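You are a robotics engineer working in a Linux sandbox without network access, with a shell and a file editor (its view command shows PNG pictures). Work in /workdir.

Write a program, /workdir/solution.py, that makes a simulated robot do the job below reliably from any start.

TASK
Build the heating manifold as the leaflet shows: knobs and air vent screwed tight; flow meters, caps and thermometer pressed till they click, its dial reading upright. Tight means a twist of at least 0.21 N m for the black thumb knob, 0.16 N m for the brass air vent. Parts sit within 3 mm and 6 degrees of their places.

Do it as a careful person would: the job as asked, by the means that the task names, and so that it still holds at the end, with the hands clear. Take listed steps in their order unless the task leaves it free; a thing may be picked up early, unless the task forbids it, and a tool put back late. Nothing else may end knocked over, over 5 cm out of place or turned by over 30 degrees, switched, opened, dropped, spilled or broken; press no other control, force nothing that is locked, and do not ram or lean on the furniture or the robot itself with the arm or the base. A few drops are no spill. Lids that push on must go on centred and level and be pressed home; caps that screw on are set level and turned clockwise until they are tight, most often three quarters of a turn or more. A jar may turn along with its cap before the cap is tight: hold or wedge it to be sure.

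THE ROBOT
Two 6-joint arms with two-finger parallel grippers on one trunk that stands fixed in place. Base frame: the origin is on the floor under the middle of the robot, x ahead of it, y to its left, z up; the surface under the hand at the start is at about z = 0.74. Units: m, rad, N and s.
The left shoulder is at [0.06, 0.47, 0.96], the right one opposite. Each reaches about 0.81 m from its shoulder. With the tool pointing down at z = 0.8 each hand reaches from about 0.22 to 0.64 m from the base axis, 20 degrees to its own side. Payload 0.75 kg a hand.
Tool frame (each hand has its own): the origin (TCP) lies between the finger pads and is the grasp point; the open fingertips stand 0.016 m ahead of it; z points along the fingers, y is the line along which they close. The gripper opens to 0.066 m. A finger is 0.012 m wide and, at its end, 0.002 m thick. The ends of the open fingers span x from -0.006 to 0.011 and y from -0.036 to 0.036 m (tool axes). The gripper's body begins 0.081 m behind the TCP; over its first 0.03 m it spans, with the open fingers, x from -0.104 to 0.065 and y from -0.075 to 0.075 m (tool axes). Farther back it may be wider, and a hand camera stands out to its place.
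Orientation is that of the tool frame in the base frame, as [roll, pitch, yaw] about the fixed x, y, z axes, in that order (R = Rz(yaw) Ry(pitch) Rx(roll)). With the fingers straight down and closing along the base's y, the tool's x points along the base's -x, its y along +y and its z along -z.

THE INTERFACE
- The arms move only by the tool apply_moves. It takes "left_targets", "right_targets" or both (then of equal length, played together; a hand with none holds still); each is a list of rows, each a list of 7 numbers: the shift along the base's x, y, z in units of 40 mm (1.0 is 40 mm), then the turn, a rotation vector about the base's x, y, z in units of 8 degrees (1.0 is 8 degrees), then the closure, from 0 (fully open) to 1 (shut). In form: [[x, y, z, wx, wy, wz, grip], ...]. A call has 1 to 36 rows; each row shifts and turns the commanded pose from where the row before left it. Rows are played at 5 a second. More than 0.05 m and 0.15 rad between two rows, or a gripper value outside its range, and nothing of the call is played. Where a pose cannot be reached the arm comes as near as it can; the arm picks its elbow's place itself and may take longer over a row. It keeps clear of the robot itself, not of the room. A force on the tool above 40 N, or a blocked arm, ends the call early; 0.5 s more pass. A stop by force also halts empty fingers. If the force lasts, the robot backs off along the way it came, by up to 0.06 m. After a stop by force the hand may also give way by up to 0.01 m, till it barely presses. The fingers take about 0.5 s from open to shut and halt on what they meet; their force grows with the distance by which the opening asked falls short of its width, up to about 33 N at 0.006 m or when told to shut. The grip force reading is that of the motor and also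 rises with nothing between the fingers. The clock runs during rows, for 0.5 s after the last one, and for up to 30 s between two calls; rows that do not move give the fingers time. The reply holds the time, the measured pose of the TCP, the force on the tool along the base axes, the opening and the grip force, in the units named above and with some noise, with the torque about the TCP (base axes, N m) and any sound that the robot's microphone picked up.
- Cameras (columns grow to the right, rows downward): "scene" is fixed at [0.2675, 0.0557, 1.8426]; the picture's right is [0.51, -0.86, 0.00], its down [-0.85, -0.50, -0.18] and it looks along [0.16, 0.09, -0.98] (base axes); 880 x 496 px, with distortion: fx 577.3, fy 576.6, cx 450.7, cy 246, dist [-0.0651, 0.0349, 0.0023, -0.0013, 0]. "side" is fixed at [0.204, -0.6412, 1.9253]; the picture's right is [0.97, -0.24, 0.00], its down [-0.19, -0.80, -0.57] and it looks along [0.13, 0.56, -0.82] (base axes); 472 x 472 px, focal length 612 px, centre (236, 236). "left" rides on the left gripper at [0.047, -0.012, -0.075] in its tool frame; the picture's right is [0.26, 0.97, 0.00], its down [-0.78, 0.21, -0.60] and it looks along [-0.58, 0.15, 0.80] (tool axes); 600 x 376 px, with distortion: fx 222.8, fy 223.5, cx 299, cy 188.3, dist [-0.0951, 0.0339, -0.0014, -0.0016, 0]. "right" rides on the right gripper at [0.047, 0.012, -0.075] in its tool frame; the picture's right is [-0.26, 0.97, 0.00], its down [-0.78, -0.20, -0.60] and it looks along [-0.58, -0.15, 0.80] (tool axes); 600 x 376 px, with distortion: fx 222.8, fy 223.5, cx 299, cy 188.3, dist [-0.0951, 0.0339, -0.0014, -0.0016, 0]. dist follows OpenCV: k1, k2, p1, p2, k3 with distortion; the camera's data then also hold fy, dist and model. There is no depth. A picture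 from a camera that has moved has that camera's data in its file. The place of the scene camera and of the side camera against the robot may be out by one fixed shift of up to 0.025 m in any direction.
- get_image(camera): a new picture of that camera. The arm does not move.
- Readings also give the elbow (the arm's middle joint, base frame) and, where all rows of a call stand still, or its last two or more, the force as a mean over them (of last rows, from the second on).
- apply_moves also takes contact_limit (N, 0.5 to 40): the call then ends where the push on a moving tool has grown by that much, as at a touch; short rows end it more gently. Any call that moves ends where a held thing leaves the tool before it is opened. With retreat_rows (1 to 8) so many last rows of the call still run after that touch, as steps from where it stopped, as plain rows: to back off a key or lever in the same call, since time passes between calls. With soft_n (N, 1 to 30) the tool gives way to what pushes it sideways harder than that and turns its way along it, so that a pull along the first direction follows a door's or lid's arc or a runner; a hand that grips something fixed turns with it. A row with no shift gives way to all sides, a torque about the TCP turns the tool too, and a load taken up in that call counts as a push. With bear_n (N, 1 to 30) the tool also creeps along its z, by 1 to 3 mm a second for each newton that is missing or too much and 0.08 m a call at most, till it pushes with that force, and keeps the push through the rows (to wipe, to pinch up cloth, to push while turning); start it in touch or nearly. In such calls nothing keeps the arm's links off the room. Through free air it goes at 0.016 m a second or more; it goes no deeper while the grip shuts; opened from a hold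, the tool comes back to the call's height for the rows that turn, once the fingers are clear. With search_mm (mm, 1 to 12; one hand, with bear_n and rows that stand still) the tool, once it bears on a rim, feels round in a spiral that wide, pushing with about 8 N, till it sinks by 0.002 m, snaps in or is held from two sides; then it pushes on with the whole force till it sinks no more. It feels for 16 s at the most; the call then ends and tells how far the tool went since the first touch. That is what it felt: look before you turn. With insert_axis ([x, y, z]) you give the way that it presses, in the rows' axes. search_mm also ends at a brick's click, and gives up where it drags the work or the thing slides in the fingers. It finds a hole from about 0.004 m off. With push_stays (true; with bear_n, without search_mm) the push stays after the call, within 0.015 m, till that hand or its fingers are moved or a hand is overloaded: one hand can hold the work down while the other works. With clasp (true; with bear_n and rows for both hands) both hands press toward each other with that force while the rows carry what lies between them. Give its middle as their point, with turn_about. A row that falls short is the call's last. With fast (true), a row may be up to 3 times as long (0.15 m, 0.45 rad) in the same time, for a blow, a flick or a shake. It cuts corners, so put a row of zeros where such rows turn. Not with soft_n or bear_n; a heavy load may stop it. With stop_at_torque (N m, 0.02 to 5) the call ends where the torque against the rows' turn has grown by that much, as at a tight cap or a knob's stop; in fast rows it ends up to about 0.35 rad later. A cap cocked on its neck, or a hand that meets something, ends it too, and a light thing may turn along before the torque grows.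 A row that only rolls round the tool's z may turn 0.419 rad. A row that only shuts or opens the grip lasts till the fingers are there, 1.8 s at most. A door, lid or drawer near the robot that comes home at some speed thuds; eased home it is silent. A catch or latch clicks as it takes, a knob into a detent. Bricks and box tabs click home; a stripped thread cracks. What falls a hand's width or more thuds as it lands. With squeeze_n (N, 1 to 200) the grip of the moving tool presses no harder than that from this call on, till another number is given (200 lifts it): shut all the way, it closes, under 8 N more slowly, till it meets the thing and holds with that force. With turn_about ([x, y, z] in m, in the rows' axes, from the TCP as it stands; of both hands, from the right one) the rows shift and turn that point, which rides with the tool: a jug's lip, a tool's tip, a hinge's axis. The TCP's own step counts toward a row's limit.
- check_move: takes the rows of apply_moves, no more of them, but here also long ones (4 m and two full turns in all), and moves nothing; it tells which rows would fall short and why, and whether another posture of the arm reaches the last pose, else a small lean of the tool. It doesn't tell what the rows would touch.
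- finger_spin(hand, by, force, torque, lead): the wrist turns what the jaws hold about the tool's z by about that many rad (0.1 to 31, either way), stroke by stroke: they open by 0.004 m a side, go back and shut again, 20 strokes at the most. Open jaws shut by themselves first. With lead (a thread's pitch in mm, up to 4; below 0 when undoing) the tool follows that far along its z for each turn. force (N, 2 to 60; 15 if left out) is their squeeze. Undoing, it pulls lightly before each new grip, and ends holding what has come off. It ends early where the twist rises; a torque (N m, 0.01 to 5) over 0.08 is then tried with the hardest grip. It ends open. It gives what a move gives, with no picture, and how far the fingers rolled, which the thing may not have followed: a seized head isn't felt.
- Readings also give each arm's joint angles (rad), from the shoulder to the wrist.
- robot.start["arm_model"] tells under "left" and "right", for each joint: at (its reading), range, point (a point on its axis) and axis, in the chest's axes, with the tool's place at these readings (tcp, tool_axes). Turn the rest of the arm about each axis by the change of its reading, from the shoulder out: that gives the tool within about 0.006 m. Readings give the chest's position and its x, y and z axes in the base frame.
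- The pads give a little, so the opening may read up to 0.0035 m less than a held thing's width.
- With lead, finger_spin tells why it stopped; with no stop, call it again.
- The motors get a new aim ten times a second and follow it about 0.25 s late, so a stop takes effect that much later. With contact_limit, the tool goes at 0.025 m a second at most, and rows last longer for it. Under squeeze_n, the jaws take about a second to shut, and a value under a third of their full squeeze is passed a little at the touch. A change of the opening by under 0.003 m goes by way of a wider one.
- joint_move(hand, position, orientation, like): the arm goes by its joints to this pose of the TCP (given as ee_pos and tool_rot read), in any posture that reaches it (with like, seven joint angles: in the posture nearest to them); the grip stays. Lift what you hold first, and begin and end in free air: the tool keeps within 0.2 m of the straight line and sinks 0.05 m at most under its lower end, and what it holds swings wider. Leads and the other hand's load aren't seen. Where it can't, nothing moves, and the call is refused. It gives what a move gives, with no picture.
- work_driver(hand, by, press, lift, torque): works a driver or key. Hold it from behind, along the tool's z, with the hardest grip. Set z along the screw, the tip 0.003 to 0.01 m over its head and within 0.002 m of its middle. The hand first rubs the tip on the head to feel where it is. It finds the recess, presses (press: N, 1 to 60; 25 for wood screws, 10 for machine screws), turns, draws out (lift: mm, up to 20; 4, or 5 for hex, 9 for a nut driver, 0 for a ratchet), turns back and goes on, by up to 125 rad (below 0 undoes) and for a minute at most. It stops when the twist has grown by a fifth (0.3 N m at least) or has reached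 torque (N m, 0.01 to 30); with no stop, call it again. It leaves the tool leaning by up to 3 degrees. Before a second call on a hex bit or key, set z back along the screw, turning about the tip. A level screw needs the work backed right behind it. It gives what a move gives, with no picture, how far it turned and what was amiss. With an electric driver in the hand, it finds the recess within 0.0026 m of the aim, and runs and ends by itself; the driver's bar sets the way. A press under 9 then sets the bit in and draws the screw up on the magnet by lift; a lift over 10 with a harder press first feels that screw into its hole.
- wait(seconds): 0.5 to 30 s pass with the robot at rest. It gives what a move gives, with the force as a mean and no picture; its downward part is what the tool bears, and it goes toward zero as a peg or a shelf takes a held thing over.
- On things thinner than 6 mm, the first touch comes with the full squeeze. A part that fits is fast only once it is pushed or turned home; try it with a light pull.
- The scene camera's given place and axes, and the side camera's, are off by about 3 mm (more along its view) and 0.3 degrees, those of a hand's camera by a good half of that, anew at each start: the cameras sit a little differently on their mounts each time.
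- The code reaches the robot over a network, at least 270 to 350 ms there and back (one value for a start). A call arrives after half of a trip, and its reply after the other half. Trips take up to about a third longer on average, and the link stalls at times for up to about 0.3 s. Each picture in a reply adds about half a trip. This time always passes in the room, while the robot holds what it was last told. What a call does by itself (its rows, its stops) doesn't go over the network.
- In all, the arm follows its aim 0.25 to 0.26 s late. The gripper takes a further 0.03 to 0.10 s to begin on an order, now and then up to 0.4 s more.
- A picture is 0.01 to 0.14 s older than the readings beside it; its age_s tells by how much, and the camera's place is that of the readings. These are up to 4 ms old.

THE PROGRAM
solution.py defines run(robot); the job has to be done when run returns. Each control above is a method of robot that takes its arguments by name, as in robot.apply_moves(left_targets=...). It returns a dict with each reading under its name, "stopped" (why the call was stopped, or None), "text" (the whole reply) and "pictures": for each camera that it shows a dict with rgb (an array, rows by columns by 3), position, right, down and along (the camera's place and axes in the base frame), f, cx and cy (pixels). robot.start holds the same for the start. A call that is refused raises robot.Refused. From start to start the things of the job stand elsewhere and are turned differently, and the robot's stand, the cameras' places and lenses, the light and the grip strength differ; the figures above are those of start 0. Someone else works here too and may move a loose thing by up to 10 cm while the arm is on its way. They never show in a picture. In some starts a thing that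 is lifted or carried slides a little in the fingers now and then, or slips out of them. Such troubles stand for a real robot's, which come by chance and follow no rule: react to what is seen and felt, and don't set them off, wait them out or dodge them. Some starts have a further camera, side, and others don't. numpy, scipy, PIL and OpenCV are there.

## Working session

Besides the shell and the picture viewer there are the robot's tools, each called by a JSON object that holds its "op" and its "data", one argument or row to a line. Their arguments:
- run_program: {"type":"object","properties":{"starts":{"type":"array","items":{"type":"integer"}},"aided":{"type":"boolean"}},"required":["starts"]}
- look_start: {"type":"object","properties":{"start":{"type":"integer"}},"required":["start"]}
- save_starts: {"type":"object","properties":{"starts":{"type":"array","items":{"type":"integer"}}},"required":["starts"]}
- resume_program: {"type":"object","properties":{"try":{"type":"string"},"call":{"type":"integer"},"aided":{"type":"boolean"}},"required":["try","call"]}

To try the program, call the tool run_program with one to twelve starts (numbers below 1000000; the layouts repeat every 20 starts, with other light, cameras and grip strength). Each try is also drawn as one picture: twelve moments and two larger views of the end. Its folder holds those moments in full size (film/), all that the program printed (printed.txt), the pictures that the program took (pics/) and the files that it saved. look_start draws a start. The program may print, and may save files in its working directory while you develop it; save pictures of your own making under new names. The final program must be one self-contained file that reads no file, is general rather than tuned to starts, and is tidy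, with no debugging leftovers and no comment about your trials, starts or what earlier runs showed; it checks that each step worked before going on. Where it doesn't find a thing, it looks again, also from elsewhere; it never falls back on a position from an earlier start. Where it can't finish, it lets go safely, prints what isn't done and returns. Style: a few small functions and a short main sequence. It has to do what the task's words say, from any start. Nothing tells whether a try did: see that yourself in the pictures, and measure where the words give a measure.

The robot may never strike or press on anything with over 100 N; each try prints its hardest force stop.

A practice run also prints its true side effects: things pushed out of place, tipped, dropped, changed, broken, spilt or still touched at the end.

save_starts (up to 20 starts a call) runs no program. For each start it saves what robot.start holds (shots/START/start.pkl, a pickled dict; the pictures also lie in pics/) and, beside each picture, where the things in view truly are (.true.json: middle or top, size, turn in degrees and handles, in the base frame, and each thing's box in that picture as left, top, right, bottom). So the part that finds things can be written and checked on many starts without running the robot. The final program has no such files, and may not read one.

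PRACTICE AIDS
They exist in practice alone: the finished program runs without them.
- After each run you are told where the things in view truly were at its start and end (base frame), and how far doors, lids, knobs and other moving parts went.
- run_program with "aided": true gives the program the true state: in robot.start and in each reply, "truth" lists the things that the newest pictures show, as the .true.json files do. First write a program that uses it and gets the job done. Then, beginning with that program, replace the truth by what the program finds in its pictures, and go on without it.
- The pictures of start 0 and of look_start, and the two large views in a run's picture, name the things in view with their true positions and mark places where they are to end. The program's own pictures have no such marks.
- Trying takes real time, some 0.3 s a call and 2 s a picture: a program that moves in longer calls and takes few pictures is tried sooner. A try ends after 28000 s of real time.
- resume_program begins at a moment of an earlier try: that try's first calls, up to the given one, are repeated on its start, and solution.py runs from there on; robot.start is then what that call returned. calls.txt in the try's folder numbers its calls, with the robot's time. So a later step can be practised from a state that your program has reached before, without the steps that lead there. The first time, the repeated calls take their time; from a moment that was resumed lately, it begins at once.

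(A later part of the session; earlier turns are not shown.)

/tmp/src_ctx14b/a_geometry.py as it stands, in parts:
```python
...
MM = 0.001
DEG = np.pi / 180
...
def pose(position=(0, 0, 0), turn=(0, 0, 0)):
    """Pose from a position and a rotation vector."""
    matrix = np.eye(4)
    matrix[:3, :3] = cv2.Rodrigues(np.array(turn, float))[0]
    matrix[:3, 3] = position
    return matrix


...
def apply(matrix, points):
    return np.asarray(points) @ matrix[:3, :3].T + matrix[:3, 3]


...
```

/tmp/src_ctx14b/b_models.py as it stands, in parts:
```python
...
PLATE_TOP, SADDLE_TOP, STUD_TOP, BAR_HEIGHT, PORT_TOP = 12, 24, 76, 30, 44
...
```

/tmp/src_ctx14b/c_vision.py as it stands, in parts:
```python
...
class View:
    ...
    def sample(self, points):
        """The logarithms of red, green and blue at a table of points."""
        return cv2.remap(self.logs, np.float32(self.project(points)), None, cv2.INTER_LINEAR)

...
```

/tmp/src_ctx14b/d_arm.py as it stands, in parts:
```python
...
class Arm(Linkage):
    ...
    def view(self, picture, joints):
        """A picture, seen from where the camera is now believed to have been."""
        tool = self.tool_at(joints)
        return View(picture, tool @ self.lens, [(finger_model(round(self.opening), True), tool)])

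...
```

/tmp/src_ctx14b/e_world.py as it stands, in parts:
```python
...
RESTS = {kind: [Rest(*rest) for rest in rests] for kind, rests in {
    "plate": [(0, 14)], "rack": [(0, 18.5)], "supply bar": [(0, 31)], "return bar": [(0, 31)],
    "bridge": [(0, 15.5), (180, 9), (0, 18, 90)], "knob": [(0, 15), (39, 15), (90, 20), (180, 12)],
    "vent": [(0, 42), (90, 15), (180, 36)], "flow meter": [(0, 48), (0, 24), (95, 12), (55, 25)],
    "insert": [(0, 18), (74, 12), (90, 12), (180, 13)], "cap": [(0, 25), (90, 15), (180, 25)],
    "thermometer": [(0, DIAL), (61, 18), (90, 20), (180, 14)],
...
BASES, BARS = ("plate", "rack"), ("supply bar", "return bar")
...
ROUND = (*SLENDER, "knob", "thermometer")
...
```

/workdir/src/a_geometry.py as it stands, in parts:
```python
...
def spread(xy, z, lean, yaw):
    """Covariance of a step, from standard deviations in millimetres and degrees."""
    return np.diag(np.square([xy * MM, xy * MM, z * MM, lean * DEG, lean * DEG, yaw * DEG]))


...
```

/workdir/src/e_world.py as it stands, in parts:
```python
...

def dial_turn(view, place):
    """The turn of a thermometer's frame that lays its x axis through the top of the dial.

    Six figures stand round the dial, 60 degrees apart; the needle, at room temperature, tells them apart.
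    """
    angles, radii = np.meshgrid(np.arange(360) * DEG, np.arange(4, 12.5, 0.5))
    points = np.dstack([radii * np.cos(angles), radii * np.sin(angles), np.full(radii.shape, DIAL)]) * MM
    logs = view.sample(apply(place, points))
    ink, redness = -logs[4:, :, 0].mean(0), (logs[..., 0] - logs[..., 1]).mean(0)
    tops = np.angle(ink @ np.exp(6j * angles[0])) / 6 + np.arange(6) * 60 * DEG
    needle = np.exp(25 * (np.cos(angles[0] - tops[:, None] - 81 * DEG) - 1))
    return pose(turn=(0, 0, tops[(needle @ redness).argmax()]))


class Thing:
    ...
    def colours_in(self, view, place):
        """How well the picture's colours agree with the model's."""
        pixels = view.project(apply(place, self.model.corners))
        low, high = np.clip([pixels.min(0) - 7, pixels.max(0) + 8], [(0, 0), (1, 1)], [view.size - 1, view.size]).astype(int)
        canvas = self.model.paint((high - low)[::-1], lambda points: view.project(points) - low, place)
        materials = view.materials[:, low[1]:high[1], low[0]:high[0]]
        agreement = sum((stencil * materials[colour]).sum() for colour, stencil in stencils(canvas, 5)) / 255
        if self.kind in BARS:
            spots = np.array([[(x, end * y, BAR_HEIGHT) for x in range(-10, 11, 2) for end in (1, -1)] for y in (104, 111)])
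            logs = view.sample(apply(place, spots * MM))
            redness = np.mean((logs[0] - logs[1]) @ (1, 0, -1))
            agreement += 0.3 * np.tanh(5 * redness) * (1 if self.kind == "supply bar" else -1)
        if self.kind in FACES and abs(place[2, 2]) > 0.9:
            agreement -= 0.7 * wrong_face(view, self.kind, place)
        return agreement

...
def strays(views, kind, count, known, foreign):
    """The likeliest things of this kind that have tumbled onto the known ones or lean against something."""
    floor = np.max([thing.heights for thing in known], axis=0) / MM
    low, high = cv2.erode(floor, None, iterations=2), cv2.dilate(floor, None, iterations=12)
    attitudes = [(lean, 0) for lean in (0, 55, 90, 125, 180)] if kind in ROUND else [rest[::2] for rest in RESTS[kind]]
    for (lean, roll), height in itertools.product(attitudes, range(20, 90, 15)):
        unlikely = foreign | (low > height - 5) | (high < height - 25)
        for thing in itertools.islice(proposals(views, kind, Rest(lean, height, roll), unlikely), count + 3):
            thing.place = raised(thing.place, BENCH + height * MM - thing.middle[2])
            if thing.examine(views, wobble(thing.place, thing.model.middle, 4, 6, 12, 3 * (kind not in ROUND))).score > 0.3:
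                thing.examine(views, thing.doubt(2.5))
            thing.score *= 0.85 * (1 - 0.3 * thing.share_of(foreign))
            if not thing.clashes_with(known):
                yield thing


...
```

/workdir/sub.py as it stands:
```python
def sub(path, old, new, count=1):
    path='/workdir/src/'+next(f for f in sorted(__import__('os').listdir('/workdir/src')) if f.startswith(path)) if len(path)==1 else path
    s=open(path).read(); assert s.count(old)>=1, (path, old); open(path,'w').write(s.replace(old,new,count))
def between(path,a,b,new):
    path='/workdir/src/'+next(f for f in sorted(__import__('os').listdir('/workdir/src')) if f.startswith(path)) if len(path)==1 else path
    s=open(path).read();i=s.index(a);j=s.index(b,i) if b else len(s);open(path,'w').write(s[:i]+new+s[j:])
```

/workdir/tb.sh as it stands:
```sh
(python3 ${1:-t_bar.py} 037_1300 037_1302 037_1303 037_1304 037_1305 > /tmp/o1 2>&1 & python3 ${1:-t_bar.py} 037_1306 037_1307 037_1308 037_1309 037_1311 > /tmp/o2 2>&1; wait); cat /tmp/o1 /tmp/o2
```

```bash
cd /workdir; python3 - <<'E'
exec(open('sub.py').read())
sub('a','''    """Covariance of a step, from standard deviations in millimetres and degrees."""
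    return np.diag(np.square([xy * MM, xy * MM, z * MM, lean * DEG, lean * DEG, yaw * DEG]))
''','''    """Covariance of a step, from standard deviations in millimetres and degrees; the lean may be a pair, about x and y."""
    return np.diag(np.square([xy * MM, xy * MM, z * MM, *np.full(2, lean) * DEG, yaw * DEG]))
''')
sub('e','''            spots = np.array([[(x, end * y, BAR_HEIGHT) for x in range(-10, 11, 2) for end in (1, -1)] for y in (104, 111)])
            logs = view.sample(apply(place, spots * MM))
            redness = np.mean((logs[0] - logs[1]) @ (1, 0, -1))
            agreement += 0.3 * np.tanh(5 * redness) * (1 if self.kind == "supply bar" else -1)
''','''            agreement += 0.3 * band_redness(view, place) * (1 if self.kind == "supply bar" else -1)
''')
sub('e','''def dial_turn(view, place):''','''def band_redness(view, place):
    """From -1 for blue to 1 for red: the colour of the bands on the uppermost face of a bar."""
    face = max((place @ pose((0, 0, BAR_HEIGHT / 2 * MM), (0, quarter * np.pi / 2, 0)) for quarter in range(4)),
               key=lambda face: face[2, 2])
    spots = np.array([[(x, end * y, BAR_HEIGHT / 2) for x in range(-10, 11, 2) for end in (1, -1)] for y in (104, 111)])
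    bands, beside = view.sample(apply(face, spots * MM))
    return np.tanh(5 * np.mean((bands - beside) @ (1, 0, -1)))


def dial_turn(view, place):''')
sub('e','''    attitudes = [(lean, 0) for lean in (0, 55, 90, 125, 180)] if kind in ROUND else [rest[::2] for rest in RESTS[kind]]
''','''    leans, sway = (range(0, 360, 45), (5, 15)) if kind in BARS else ((0, 55, 90, 125, 180), 12)
    attitudes = [(lean, 0) for lean in leans] if kind in ROUND + BARS else [rest[::2] for rest in RESTS[kind]]
''')
sub('e','4, 6, 12, 3 * (kind not in ROUND)','4, 6, sway, 3 * (kind not in ROUND)')
E
time sh tb.sh
```

```text
Still running in the background as job /tmp/bash_jobs.1000/69d6352182b6 (pid 1978).
```

```bash
cd /workdir; cat /tmp/o1 /tmp/o2 | cut -c1-200 | tail -60; cat /tmp/bash_jobs.1000/69d6352182b6/rc 2>/dev/null; ps aux | grep python | head; cat tb.sh
```

```text
037_1300 20/20 81s off [-12. -10.] sup true(445 98 776 t23) -> (434 90 776 l23)0.54 roll-22 | ret true(389 62 762 t0) -> (377 55 762 l0)0.59 roll0
037_1302 19/20 159s off [4. 3.] sup true(429 43 779 t91) -> None | ret true(419 55 823 t3) -> (433 60 823 l87)0.34 roll87
037_1303 19/20 128s off [6. 6.] sup true(638 42 762 t0) -> (637 55 762 l0)0.60 roll-0 | ret true(486 49 794 t28) -> (485 61 794 l63)0.45 roll63
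037_1304 19/19 94s off [-15.  -6.] sup true(522 50 781 t155) -> None | ret true(334 89 763 t127) -> (317 84 765 l128)0.53 roll-128
037_1306 20/20 150s off [-10.   7.] sup true(520 54 800 t64) -> (516 63 786 l64)0.52 roll-64 | ret true(462 33 798 t90) -> (452 41 784 l87)0.50 roll-87
037_1307 20/20 101s off [18. 13.] sup true(507 53 797 t10) -> (524 66 797 l9)0.52 roll9 | ret true(325 11 762 t0) -> (342 24 762 l0)0.55 roll0
037_1308 20/20 200s off [ -8. -16.] sup true(507 53 798 t16) -> (504 41 797 l15)0.57 roll15 | ret true(412 52 798 t0) -> (410 40 796 l1)0.51 roll-1
agent     2008  0.0  0.0   4320  2644 ?        S    12:50   0:00 grep python
(python3 ${1:-t_bar.py} 037_1300 037_1302 037_1303 037_1304 037_1305 > /tmp/o1 2>&1 & python3 ${1:-t_bar.py} 037_1306 037_1307 037_1308 037_1309 037_1311 > /tmp/o2 2>&1; wait); cat /tmp/o1 /tmp/o2
```

```bash
cd /workdir; wc -l src/*.py; diff -r keep/src_036 src | head -150
```

```text
  195 src/a_geometry.py
   82 src/b_models.py
  202 src/c_vision.py
  288 src/d_arm.py
  266 src/e_world.py
  326 src/f_plan.py
  428 src/g_skills.py
  109 src/h_main.py
 1896 total
diff -r keep/src_036/a_geometry.py src/a_geometry.py
84,85c84,85
<     """Covariance of a step, from standard deviations in millimetres and degrees."""
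<     return np.diag(np.square([xy * MM, xy * MM, z * MM, lean * DEG, lean * DEG, yaw * DEG]))
---
>     """Covariance of a step, from standard deviations in millimetres and degrees; the lean may be a pair, about x and y."""
>     return np.diag(np.square([xy * MM, xy * MM, z * MM, *np.full(2, lean) * DEG, yaw * DEG]))
diff -r keep/src_036/e_world.py src/e_world.py
51a52,60
> def band_redness(view, place):
>     """From -1 for blue to 1 for red: the colour of the bands on the uppermost face of a bar."""
>     face = max((place @ pose((0, 0, BAR_HEIGHT / 2 * MM), (0, quarter * np.pi / 2, 0)) for quarter in range(4)),
>                key=lambda face: face[2, 2])
>     spots = np.array([[(x, end * y, BAR_HEIGHT / 2) for x in range(-10, 11, 2) for end in (1, -1)] for y in (104, 111)])
>     bands, beside = view.sample(apply(face, spots * MM))
>     return np.tanh(5 * np.mean((bands - beside) @ (1, 0, -1)))
> 
> 
121,124c130
<             spots = np.array([[(x, end * y, BAR_HEIGHT) for x in range(-10, 11, 2) for end in (1, -1)] for y in (104, 111)])
<             logs = view.sample(apply(place, spots * MM))
<             redness = np.mean((logs[0] - logs[1]) @ (1, 0, -1))
<             agreement += 0.3 * np.tanh(5 * redness) * (1 if self.kind == "supply bar" else -1)
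---
>             agreement += 0.3 * band_redness(view, place) * (1 if self.kind == "supply bar" else -1)
226c232,233
<     attitudes = [(lean, 0) for lean in (0, 55, 90, 125, 180)] if kind in ROUND else [rest[::2] for rest in RESTS[kind]]
---
>     leans, sway = (range(0, 360, 45), (5, 15)) if kind in BARS else ((0, 55, 90, 125, 180), 12)
>     attitudes = [(lean, 0) for lean in leans] if kind in ROUND + BARS else [rest[::2] for rest in RESTS[kind]]
231c238
<             if thing.examine(views, wobble(thing.place, thing.model.middle, 4, 6, 12, 3 * (kind not in ROUND))).score > 0.3:
---
>             if thing.examine(views, wobble(thing.place, thing.model.middle, 4, 6, sway, 3 * (kind not in ROUND))).score > 0.3:
diff -r keep/src_036/f_plan.py src/f_plan.py
16c16
< TORQUES, LEAST_TWIST, AMPLE_TWIST = {"knob": 0.28, "vent": 0.22}, 0.3, 0.45
---
> TORQUES, LEAST_TWIST, AMPLE_TWIST = {"knob": 0.28, "vent": 0.22}, 0.35, 0.45
diff -r keep/src_036/g_skills.py src/g_skills.py
241d240
<     arm.set_fingers(gap, squeeze_n=200)
242a242
>     arm.set_fingers(gap, squeeze_n=200)
369c369,372
<     """Twists on in small steps till the twist, with the joints' friction, is ample; tells whether the part resisted."""
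---
>     """Twists on in small steps till the twist, with the joints' friction, is ample; tells whether the part resisted.
> 
>     The steps reach far enough for fingers that slip over a corner of the part to catch on its next flats.
>     """
371,372c374,375
<     while len(twists) < 4 and max(twists) < AMPLE_TWIST:
<         swivel(arm, -8, still=3)
---
>     while len(twists) < 8 and max(twists) < AMPLE_TWIST:
>         swivel(arm, -7, still=3)
```

```bash
cd /workdir; cat src/e_world.py
```

```text
# ---------------------------------------------------------------- finding things

# For each kind: the ways it may rest, each with its lean and roll in degrees and the height at which it shows best.
Rest = collections.namedtuple("Rest", "lean height roll", defaults=(0,))
RESTS = {kind: [Rest(*rest) for rest in rests] for kind, rests in {
    "plate": [(0, 14)], "rack": [(0, 18.5)], "supply bar": [(0, 31)], "return bar": [(0, 31)],
    "bridge": [(0, 15.5), (180, 9), (0, 18, 90)], "knob": [(0, 15), (39, 15), (90, 20), (180, 12)],
    "vent": [(0, 42), (90, 15), (180, 36)], "flow meter": [(0, 48), (0, 24), (95, 12), (55, 25)],
    "insert": [(0, 18), (74, 12), (90, 12), (180, 13)], "cap": [(0, 25), (90, 15), (180, 25)],
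    "thermometer": [(0, DIAL), (61, 18), (90, 20), (180, 14)],
}.items()}
BASES, BARS = ("plate", "rack"), ("supply bar", "return bar")
SLENDER = ("vent", "flow meter", "insert", "cap")
ROUND = (*SLENDER, "knob", "thermometer")

# Parts whose outline is much the same upside down. Some patches of the top face are plain, those of the underside
# are not: the patches' points, the heights of both faces (mm), and the unevenness that tells them apart.
SQUARE = np.mgrid[-12:13, -12:13].reshape(2, -1).T
RADII = np.linalg.norm(SQUARE, axis=1)
FACES = {"bridge": ([SQUARE / 2.2 + (end, 0) for end in (-50.5, 50.5)], (15, 7), 0.04),
         "knob": ([SQUARE[(RADII > 5) & (RADII < 12)]], (18.1, 5.3), 0.08),
         "cap": ([SQUARE[RADII < 10.5]], (35.2, 0), 0.08)}


def stencils(canvas, reach):
    """For each colour of a painted model, weights that count it inside the model and against it around."""
    inside = (canvas != NOTHING).astype(np.uint8)
    ring = cv2.dilate(inside, None, iterations=reach) - cv2.dilate(inside, None)
    areas = np.bincount(canvas.ravel(), minlength=NOTHING)[:NOTHING]
    for colour in np.flatnonzero(areas):
        share = np.sqrt(areas[colour]) / np.sqrt(areas).sum()
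        yield colour, np.float32(share * ((canvas == colour) / areas[colour] - 0.7 * ring / max(ring.sum(), 1)))


def on_grid(points):
    return (points[..., 1::-1] - GRID[0, 0, ::-1]) / CELL


def wrong_face(view, kind, place):
    """How surely, from 0 to 1, the face that shows is not the one that this pose turns upwards."""
    (patches, heights, limit), flipped, unevenness = FACES[kind], int(place[2, 2] < 0), []
    for patch in patches:
        points = apply(place, np.insert(patch * MM, 2, heights[flipped] * MM, axis=1))
        if view.sees(points).all():
            logs, slope = view.sample(points[None])[0], np.insert(patch, 2, 1, axis=1)
            unevenness.append(np.sqrt(np.square(logs - slope @ np.linalg.pinv(slope) @ logs).mean(1)).mean())
    return abs(ramp(np.mean(unevenness) / limit, 0.7, 1.3) - flipped) if unevenness else 0


def band_redness(view, place):
    """From -1 for blue to 1 for red: the colour of the bands on the uppermost face of a bar."""
    face = max((place @ pose((0, 0, BAR_HEIGHT / 2 * MM), (0, quarter * np.pi / 2, 0)) for quarter in range(4)),
               key=lambda face: face[2, 2])
    spots = np.array([[(x, end * y, BAR_HEIGHT / 2) for x in range(-10, 11, 2) for end in (1, -1)] for y in (104, 111)])
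    bands, beside = view.sample(apply(face, spots * MM))
    return np.tanh(5 * np.mean((bands - beside) @ (1, 0, -1)))


def dial_turn(view, place):
    """The turn of a thermometer's frame that lays its x axis through the top of the dial.

    Six figures stand round the dial, 60 degrees apart; the needle, at room temperature, tells them apart.
    """
    angles, radii = np.meshgrid(np.arange(360) * DEG, np.arange(4, 12.5, 0.5))
    points = np.dstack([radii * np.cos(angles), radii * np.sin(angles), np.full(radii.shape, DIAL)]) * MM
    logs = view.sample(apply(place, points))
    ink, redness = -logs[4:, :, 0].mean(0), (logs[..., 0] - logs[..., 1]).mean(0)
    tops = np.angle(ink @ np.exp(6j * angles[0])) / 6 + np.arange(6) * 60 * DEG
    needle = np.exp(25 * (np.cos(angles[0] - tops[:, None] - 81 * DEG) - 1))
    return pose(turn=(0, 0, tops[(needle @ redness).argmax()]))


class Thing:
    """Something on the bench: its pose, how surely it was seen there, and what it is mounted on, if it is."""

    def __init__(self, kind, place):
        self.kind, self.place, self.model = kind, place, MODELS[kind]
        self.score, self.base = 0.0, None

    @property
    def middle(self):
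        return apply(self.place, self.model.middle)

    @property
    def upright(self):
        return self.place[2, 2] > np.cos(12 * DEG)

    @property
    def heights(self):
        """How high it reaches over each cell of the grid."""
        canvas = np.zeros(GRID.shape[:2], np.float32)
        for _, corners in self.model.posed(self.place):
            fill(canvas, on_grid(corners), corners[:, 2].max() - BENCH)
        return canvas

    def share_of(self, cells):
        """How much of it lies over these cells."""
        covered = self.heights > 0
        return (cells & covered).sum() / max(covered.sum(), 1)

    def overturned(self):
        """The same thing upside down."""
        return Thing(self.kind, self.place @ pose(self.model.middle, (np.pi, 0, 0)) @ pose(-self.model.middle))

    def doubt(self, across):
        """Covariance of its pose: small in height and lean if it stands on the bench."""
        stands = abs(self.place[2, 2]) > np.cos(12 * DEG)
        lifted = apply(self.place, self.model.feet)[:, 2].min() > BENCH + 3 * MM
        height, lean = (across / 1.5, 2.3 * across) if not stands else (6, 2) if lifted else (0.3, 0.3)
        return wobble(self.place, self.model.middle, across, height, lean, 0 if self.kind in ROUND else 0.7 * across)

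    def clashes(self, other):
        def inside(a, b):
            return (b.model.depths(apply(inverse(b.place) @ a.place, a.model.core)) < 0).any()
        return np.linalg.norm(self.middle - other.middle) < 0.3 and (inside(self, other) or inside(other, self))

    def clashes_with(self, others):
        return any(self.clashes(other) for other in others if other.kind not in BASES)

    def colours_in(self, view, place):
        """How well the picture's colours agree with the model's."""
        pixels = view.project(apply(place, self.model.corners))
        low, high = np.clip([pixels.min(0) - 7, pixels.max(0) + 8], [(0, 0), (1, 1)], [view.size - 1, view.size]).astype(int)
        canvas = self.model.paint((high - low)[::-1], lambda points: view.project(points) - low, place)
        materials = view.materials[:, low[1]:high[1], low[0]:high[0]]
        agreement = sum((stencil * materials[colour]).sum() for colour, stencil in stencils(canvas, 5)) / 255
        if self.kind in BARS:
            agreement += 0.3 * band_redness(view, place) * (1 if self.kind == "supply bar" else -1)
        if self.kind in FACES and abs(place[2, 2]) > 0.9:
            agreement -= 0.7 * wrong_face(view, self.kind, place)
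        return agreement

    def examine(self, views, doubt):
        """Fits the model in the views that show it best; each one narrows down the pose for the next."""
        core = apply(self.place, self.model.core[::7])
        worth = np.array([view.sharpness(core).mean() * view.sees(core).mean() ** 2 for view in views])
        if self.kind in SLENDER:
            sights = unit(np.array([view.camera[:3, 3] for view in views]) - self.middle)
            worth *= 0.1 + ramp(np.linalg.norm(np.cross(sights, self.place[:3, 2]), axis=1), 0.2, 0.55)
        noise, marks, self.score = spread(1.5, 1.5, 0.4, 0.3), [], 0.0
        for index in np.argsort(-worth)[:4]:
            if worth[index] < 0.12 * worth.max() + 1e-3 or marks and max(marks)[0] < 0.16 + 0.08 * len(marks):
                break
            fit = Fit(views[index], self.model, self.place, doubt + noise)
            marks.append((fit.score, self.colours_in(views[index], fit.place), np.sqrt(worth[index])))
            if fit.score > 0.35:
                self.place = nudged(self.place, doubt @ np.linalg.solve(doubt + noise, difference(fit.place, self.place)))
                weight = fit.information @ np.linalg.inv(np.eye(6) + noise @ fit.information)
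                doubt = doubt @ np.linalg.inv(np.eye(6) + weight @ doubt)
        if marks:
            marks = np.array(marks)
            edges, colours = np.average(marks[:, :2], 0, marks[:, 2])
            self.score = edges * (0.5 + 0.7 * colours)
        if self.kind == "thermometer" and self.score > 0.3 and self.place[2, 2] > 0.3:
            view = views[worth.argmax()]
            self.place = self.place @ dial_turn(view, Fit(view, self.model, self.place, noise).place)
        return self


def resting(model, lean, yaw, roll=0):
    """The pose of a model that rests on the plane z = 0 with its middle over the origin."""
    place = pose(turn=(0, 0, yaw)) @ pose(turn=(roll * DEG, lean * DEG, 0))
    place[:3, 3] = -np.r_[apply(place, model.middle)[:2], apply(place, model.feet)[:, 2].min()]
    return place


def layer(views, height, colours):
    """How much each of these colours shows at this height over the bench, as a mean over the views."""
    points, size = level(height), GRID.shape[1::-1]
    totals, weights = {colour: 0 for colour in colours}, 1e-4
    for view in views:
        weight = np.float32(view.sharpness(points.reshape(-1, 3))).reshape(points.shape[:2])
        weight, pixels = cv2.resize(cv2.erode(weight, None), size), cv2.resize(np.float32(view.project(points)), size)
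        weights += weight
        for colour in colours:
            totals[colour] += weight * cv2.remap(view.materials[colour], pixels, None, cv2.INTER_LINEAR)
    return {colour: total / weights / 255 for colour, total in totals.items()}


def surroundings(view, plate):
    """The cells of large pale things that are not of the job, and how high the leaflets and the wall stand."""
    grey = layer([view], 0, [GREY])[GREY]
    pale = cv2.morphologyEx(np.uint8((grey > 0.62) & (plate.heights == 0)), cv2.MORPH_CLOSE, None, iterations=4)
    foreign = cv2.dilate(cv2.erode(pale, None, iterations=20), None, iterations=22) > 0
    leaflets = np.logical_and.accumulate(foreign[::-1])[::-1]
    wall = np.logical_or.accumulate((np.median(grey, axis=0) > 0.2) & (GRID[0, :, 1] > 0.55))
    return foreign | wall, np.float32(2 * CELL * np.cumsum(leaflets, axis=0) + wall)


def proposals(views, kind, rest, unlikely):
    """Things of this kind that may rest on the bench, the likeliest first."""
    model, size = MODELS[kind], np.ptp(MODELS[kind].corners, axis=0).max()
    stride = 2 if size > 0.2 else 1
    colours = {colour: cv2.resize(shown, None, fx=1 / stride, fy=1 / stride, interpolation=cv2.INTER_AREA)
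               for colour, shown in layer(views, rest.height, set(model.colour)).items()}
    cells = cv2.resize(GRID, None, fx=1 / stride, fy=1 / stride, interpolation=cv2.INTER_AREA)
    count, half = 1 if kind in ROUND and rest.lean in (0, 180) else int(12 + 240 * size), int(0.6 * size / CELL / stride) + 6
    places = [resting(model, rest.lean, yaw, rest.roll) for yaw in np.arange(count) * 2 * np.pi / count]
    best, which = np.zeros(cells.shape[:2], np.float32), np.zeros(cells.shape[:2], int)
    for index, place in enumerate(places):
        canvas = model.paint((2 * half + 1,) * 2, lambda points: points[:, 1::-1] / CELL / stride + half, place,
                             rest.height * MM if count == 1 else np.inf)
        score = sum(cv2.filter2D(colours[colour], -1, stencil) for colour, stencil in stencils(canvas, 4 // stride))
        which[score > best], best = index, np.maximum(best, score)
    peaks = np.argwhere((best > 0.12) & (best == cv2.dilate(best, None, iterations=4 // stride)))
    best[np.broadcast_to(unlikely, GRID.shape[:2])[::stride, ::stride]] *= 0.4
    for i, j in peaks[np.argsort(-best[tuple(peaks.T)])]:
        yield Thing(kind, pose((*cells[i, j], BENCH)) @ places[which[i, j]])


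def candidates(views, kind, count, known, foreign, spare):
    """The likeliest things of this kind that rest flat beside the known ones."""
    floor = np.max([thing.heights for thing in known if thing.kind in BASES] + [0 * GRID[..., 0]], axis=0)
    unlikely = np.any([thing.heights > 0 for thing in known if thing.kind != "rack"] + [foreign], axis=0)
    for rest in RESTS[kind]:
        free = (thing for thing in proposals(views, kind, rest, unlikely) if not thing.clashes_with(known))
        for thing in itertools.islice(free, count + spare * (1 if rest.lean or rest.roll else 3)):
            up = thing.place[2, :3]
            thing.place = raised(thing.place, 0.6 * np.percentile(floor[thing.heights > 0], 50 if kind in ROUND else 90))
            thing.examine(views, thing.doubt(3.5))
            precarious = ramp(np.linalg.norm(thing.place[2, :3] - up), 15 * DEG, 40 * DEG)
            thing.score *= (1 - 0.3 * thing.share_of(unlikely)) * (1 if thing.upright else 0.93) * (1 - 0.2 * precarious)
            yield thing


def strays(views, kind, count, known, foreign):
    """The likeliest things of this kind that have tumbled onto the known ones or lean against something."""
    floor = np.max([thing.heights for thing in known], axis=0) / MM
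    low, high = cv2.erode(floor, None, iterations=2), cv2.dilate(floor, None, iterations=12)
    leans, sway = (range(0, 360, 45), (5, 15)) if kind in BARS else ((0, 55, 90, 125, 180), 12)
    attitudes = [(lean, 0) for lean in leans] if kind in ROUND + BARS else [rest[::2] for rest in RESTS[kind]]
    for (lean, roll), height in itertools.product(attitudes, range(20, 90, 15)):
        unlikely = foreign | (low > height - 5) | (high < height - 25)
        for thing in itertools.islice(proposals(views, kind, Rest(lean, height, roll), unlikely), count + 3):
            thing.place = raised(thing.place, BENCH + height * MM - thing.middle[2])
            if thing.examine(views, wobble(thing.place, thing.model.middle, 4, 6, sway, 3 * (kind not in ROUND))).score > 0.3:
                thing.examine(views, thing.doubt(2.5))
            thing.score *= 0.85 * (1 - 0.3 * thing.share_of(foreign))
            if not thing.clashes_with(known):
                yield thing


def find(views, wanted, known, foreign, hints=()):
    """As many of the wanted kinds as the views show, beside the known things; hints tell where to look first."""
    hints, found = [thing.examine(views, thing.doubt(2.5)) for thing in hints], []

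    def missing(kind):
        return wanted.count(kind) - sum(thing.kind == kind for thing in found)

    def admit(things, least):
        for thing in sorted(things, key=lambda thing: -thing.score):
            if thing.score > least and missing(thing.kind) and not thing.clashes_with(found):
                found.append(thing)

    admit(hints, 0.55)
    hints += [hint.overturned().examine(views, hint.doubt(2.5))
              for hint in hints if hint.kind == "bridge" and hint not in found]
    for stage in (BASES, BARS, ("bridge",), ROUND):
        seen = [hint for hint in hints if hint.kind in stage]
        for search, options, least in ((candidates, [3], 0.42), (candidates, [25], 0.42), (strays, [], 0.3)):
            seen += [thing for kind in filter(missing, stage)
                     for thing in search(views, kind, missing(kind), known + found, foreign, *options)]
            admit(seen, least)
    return found
```

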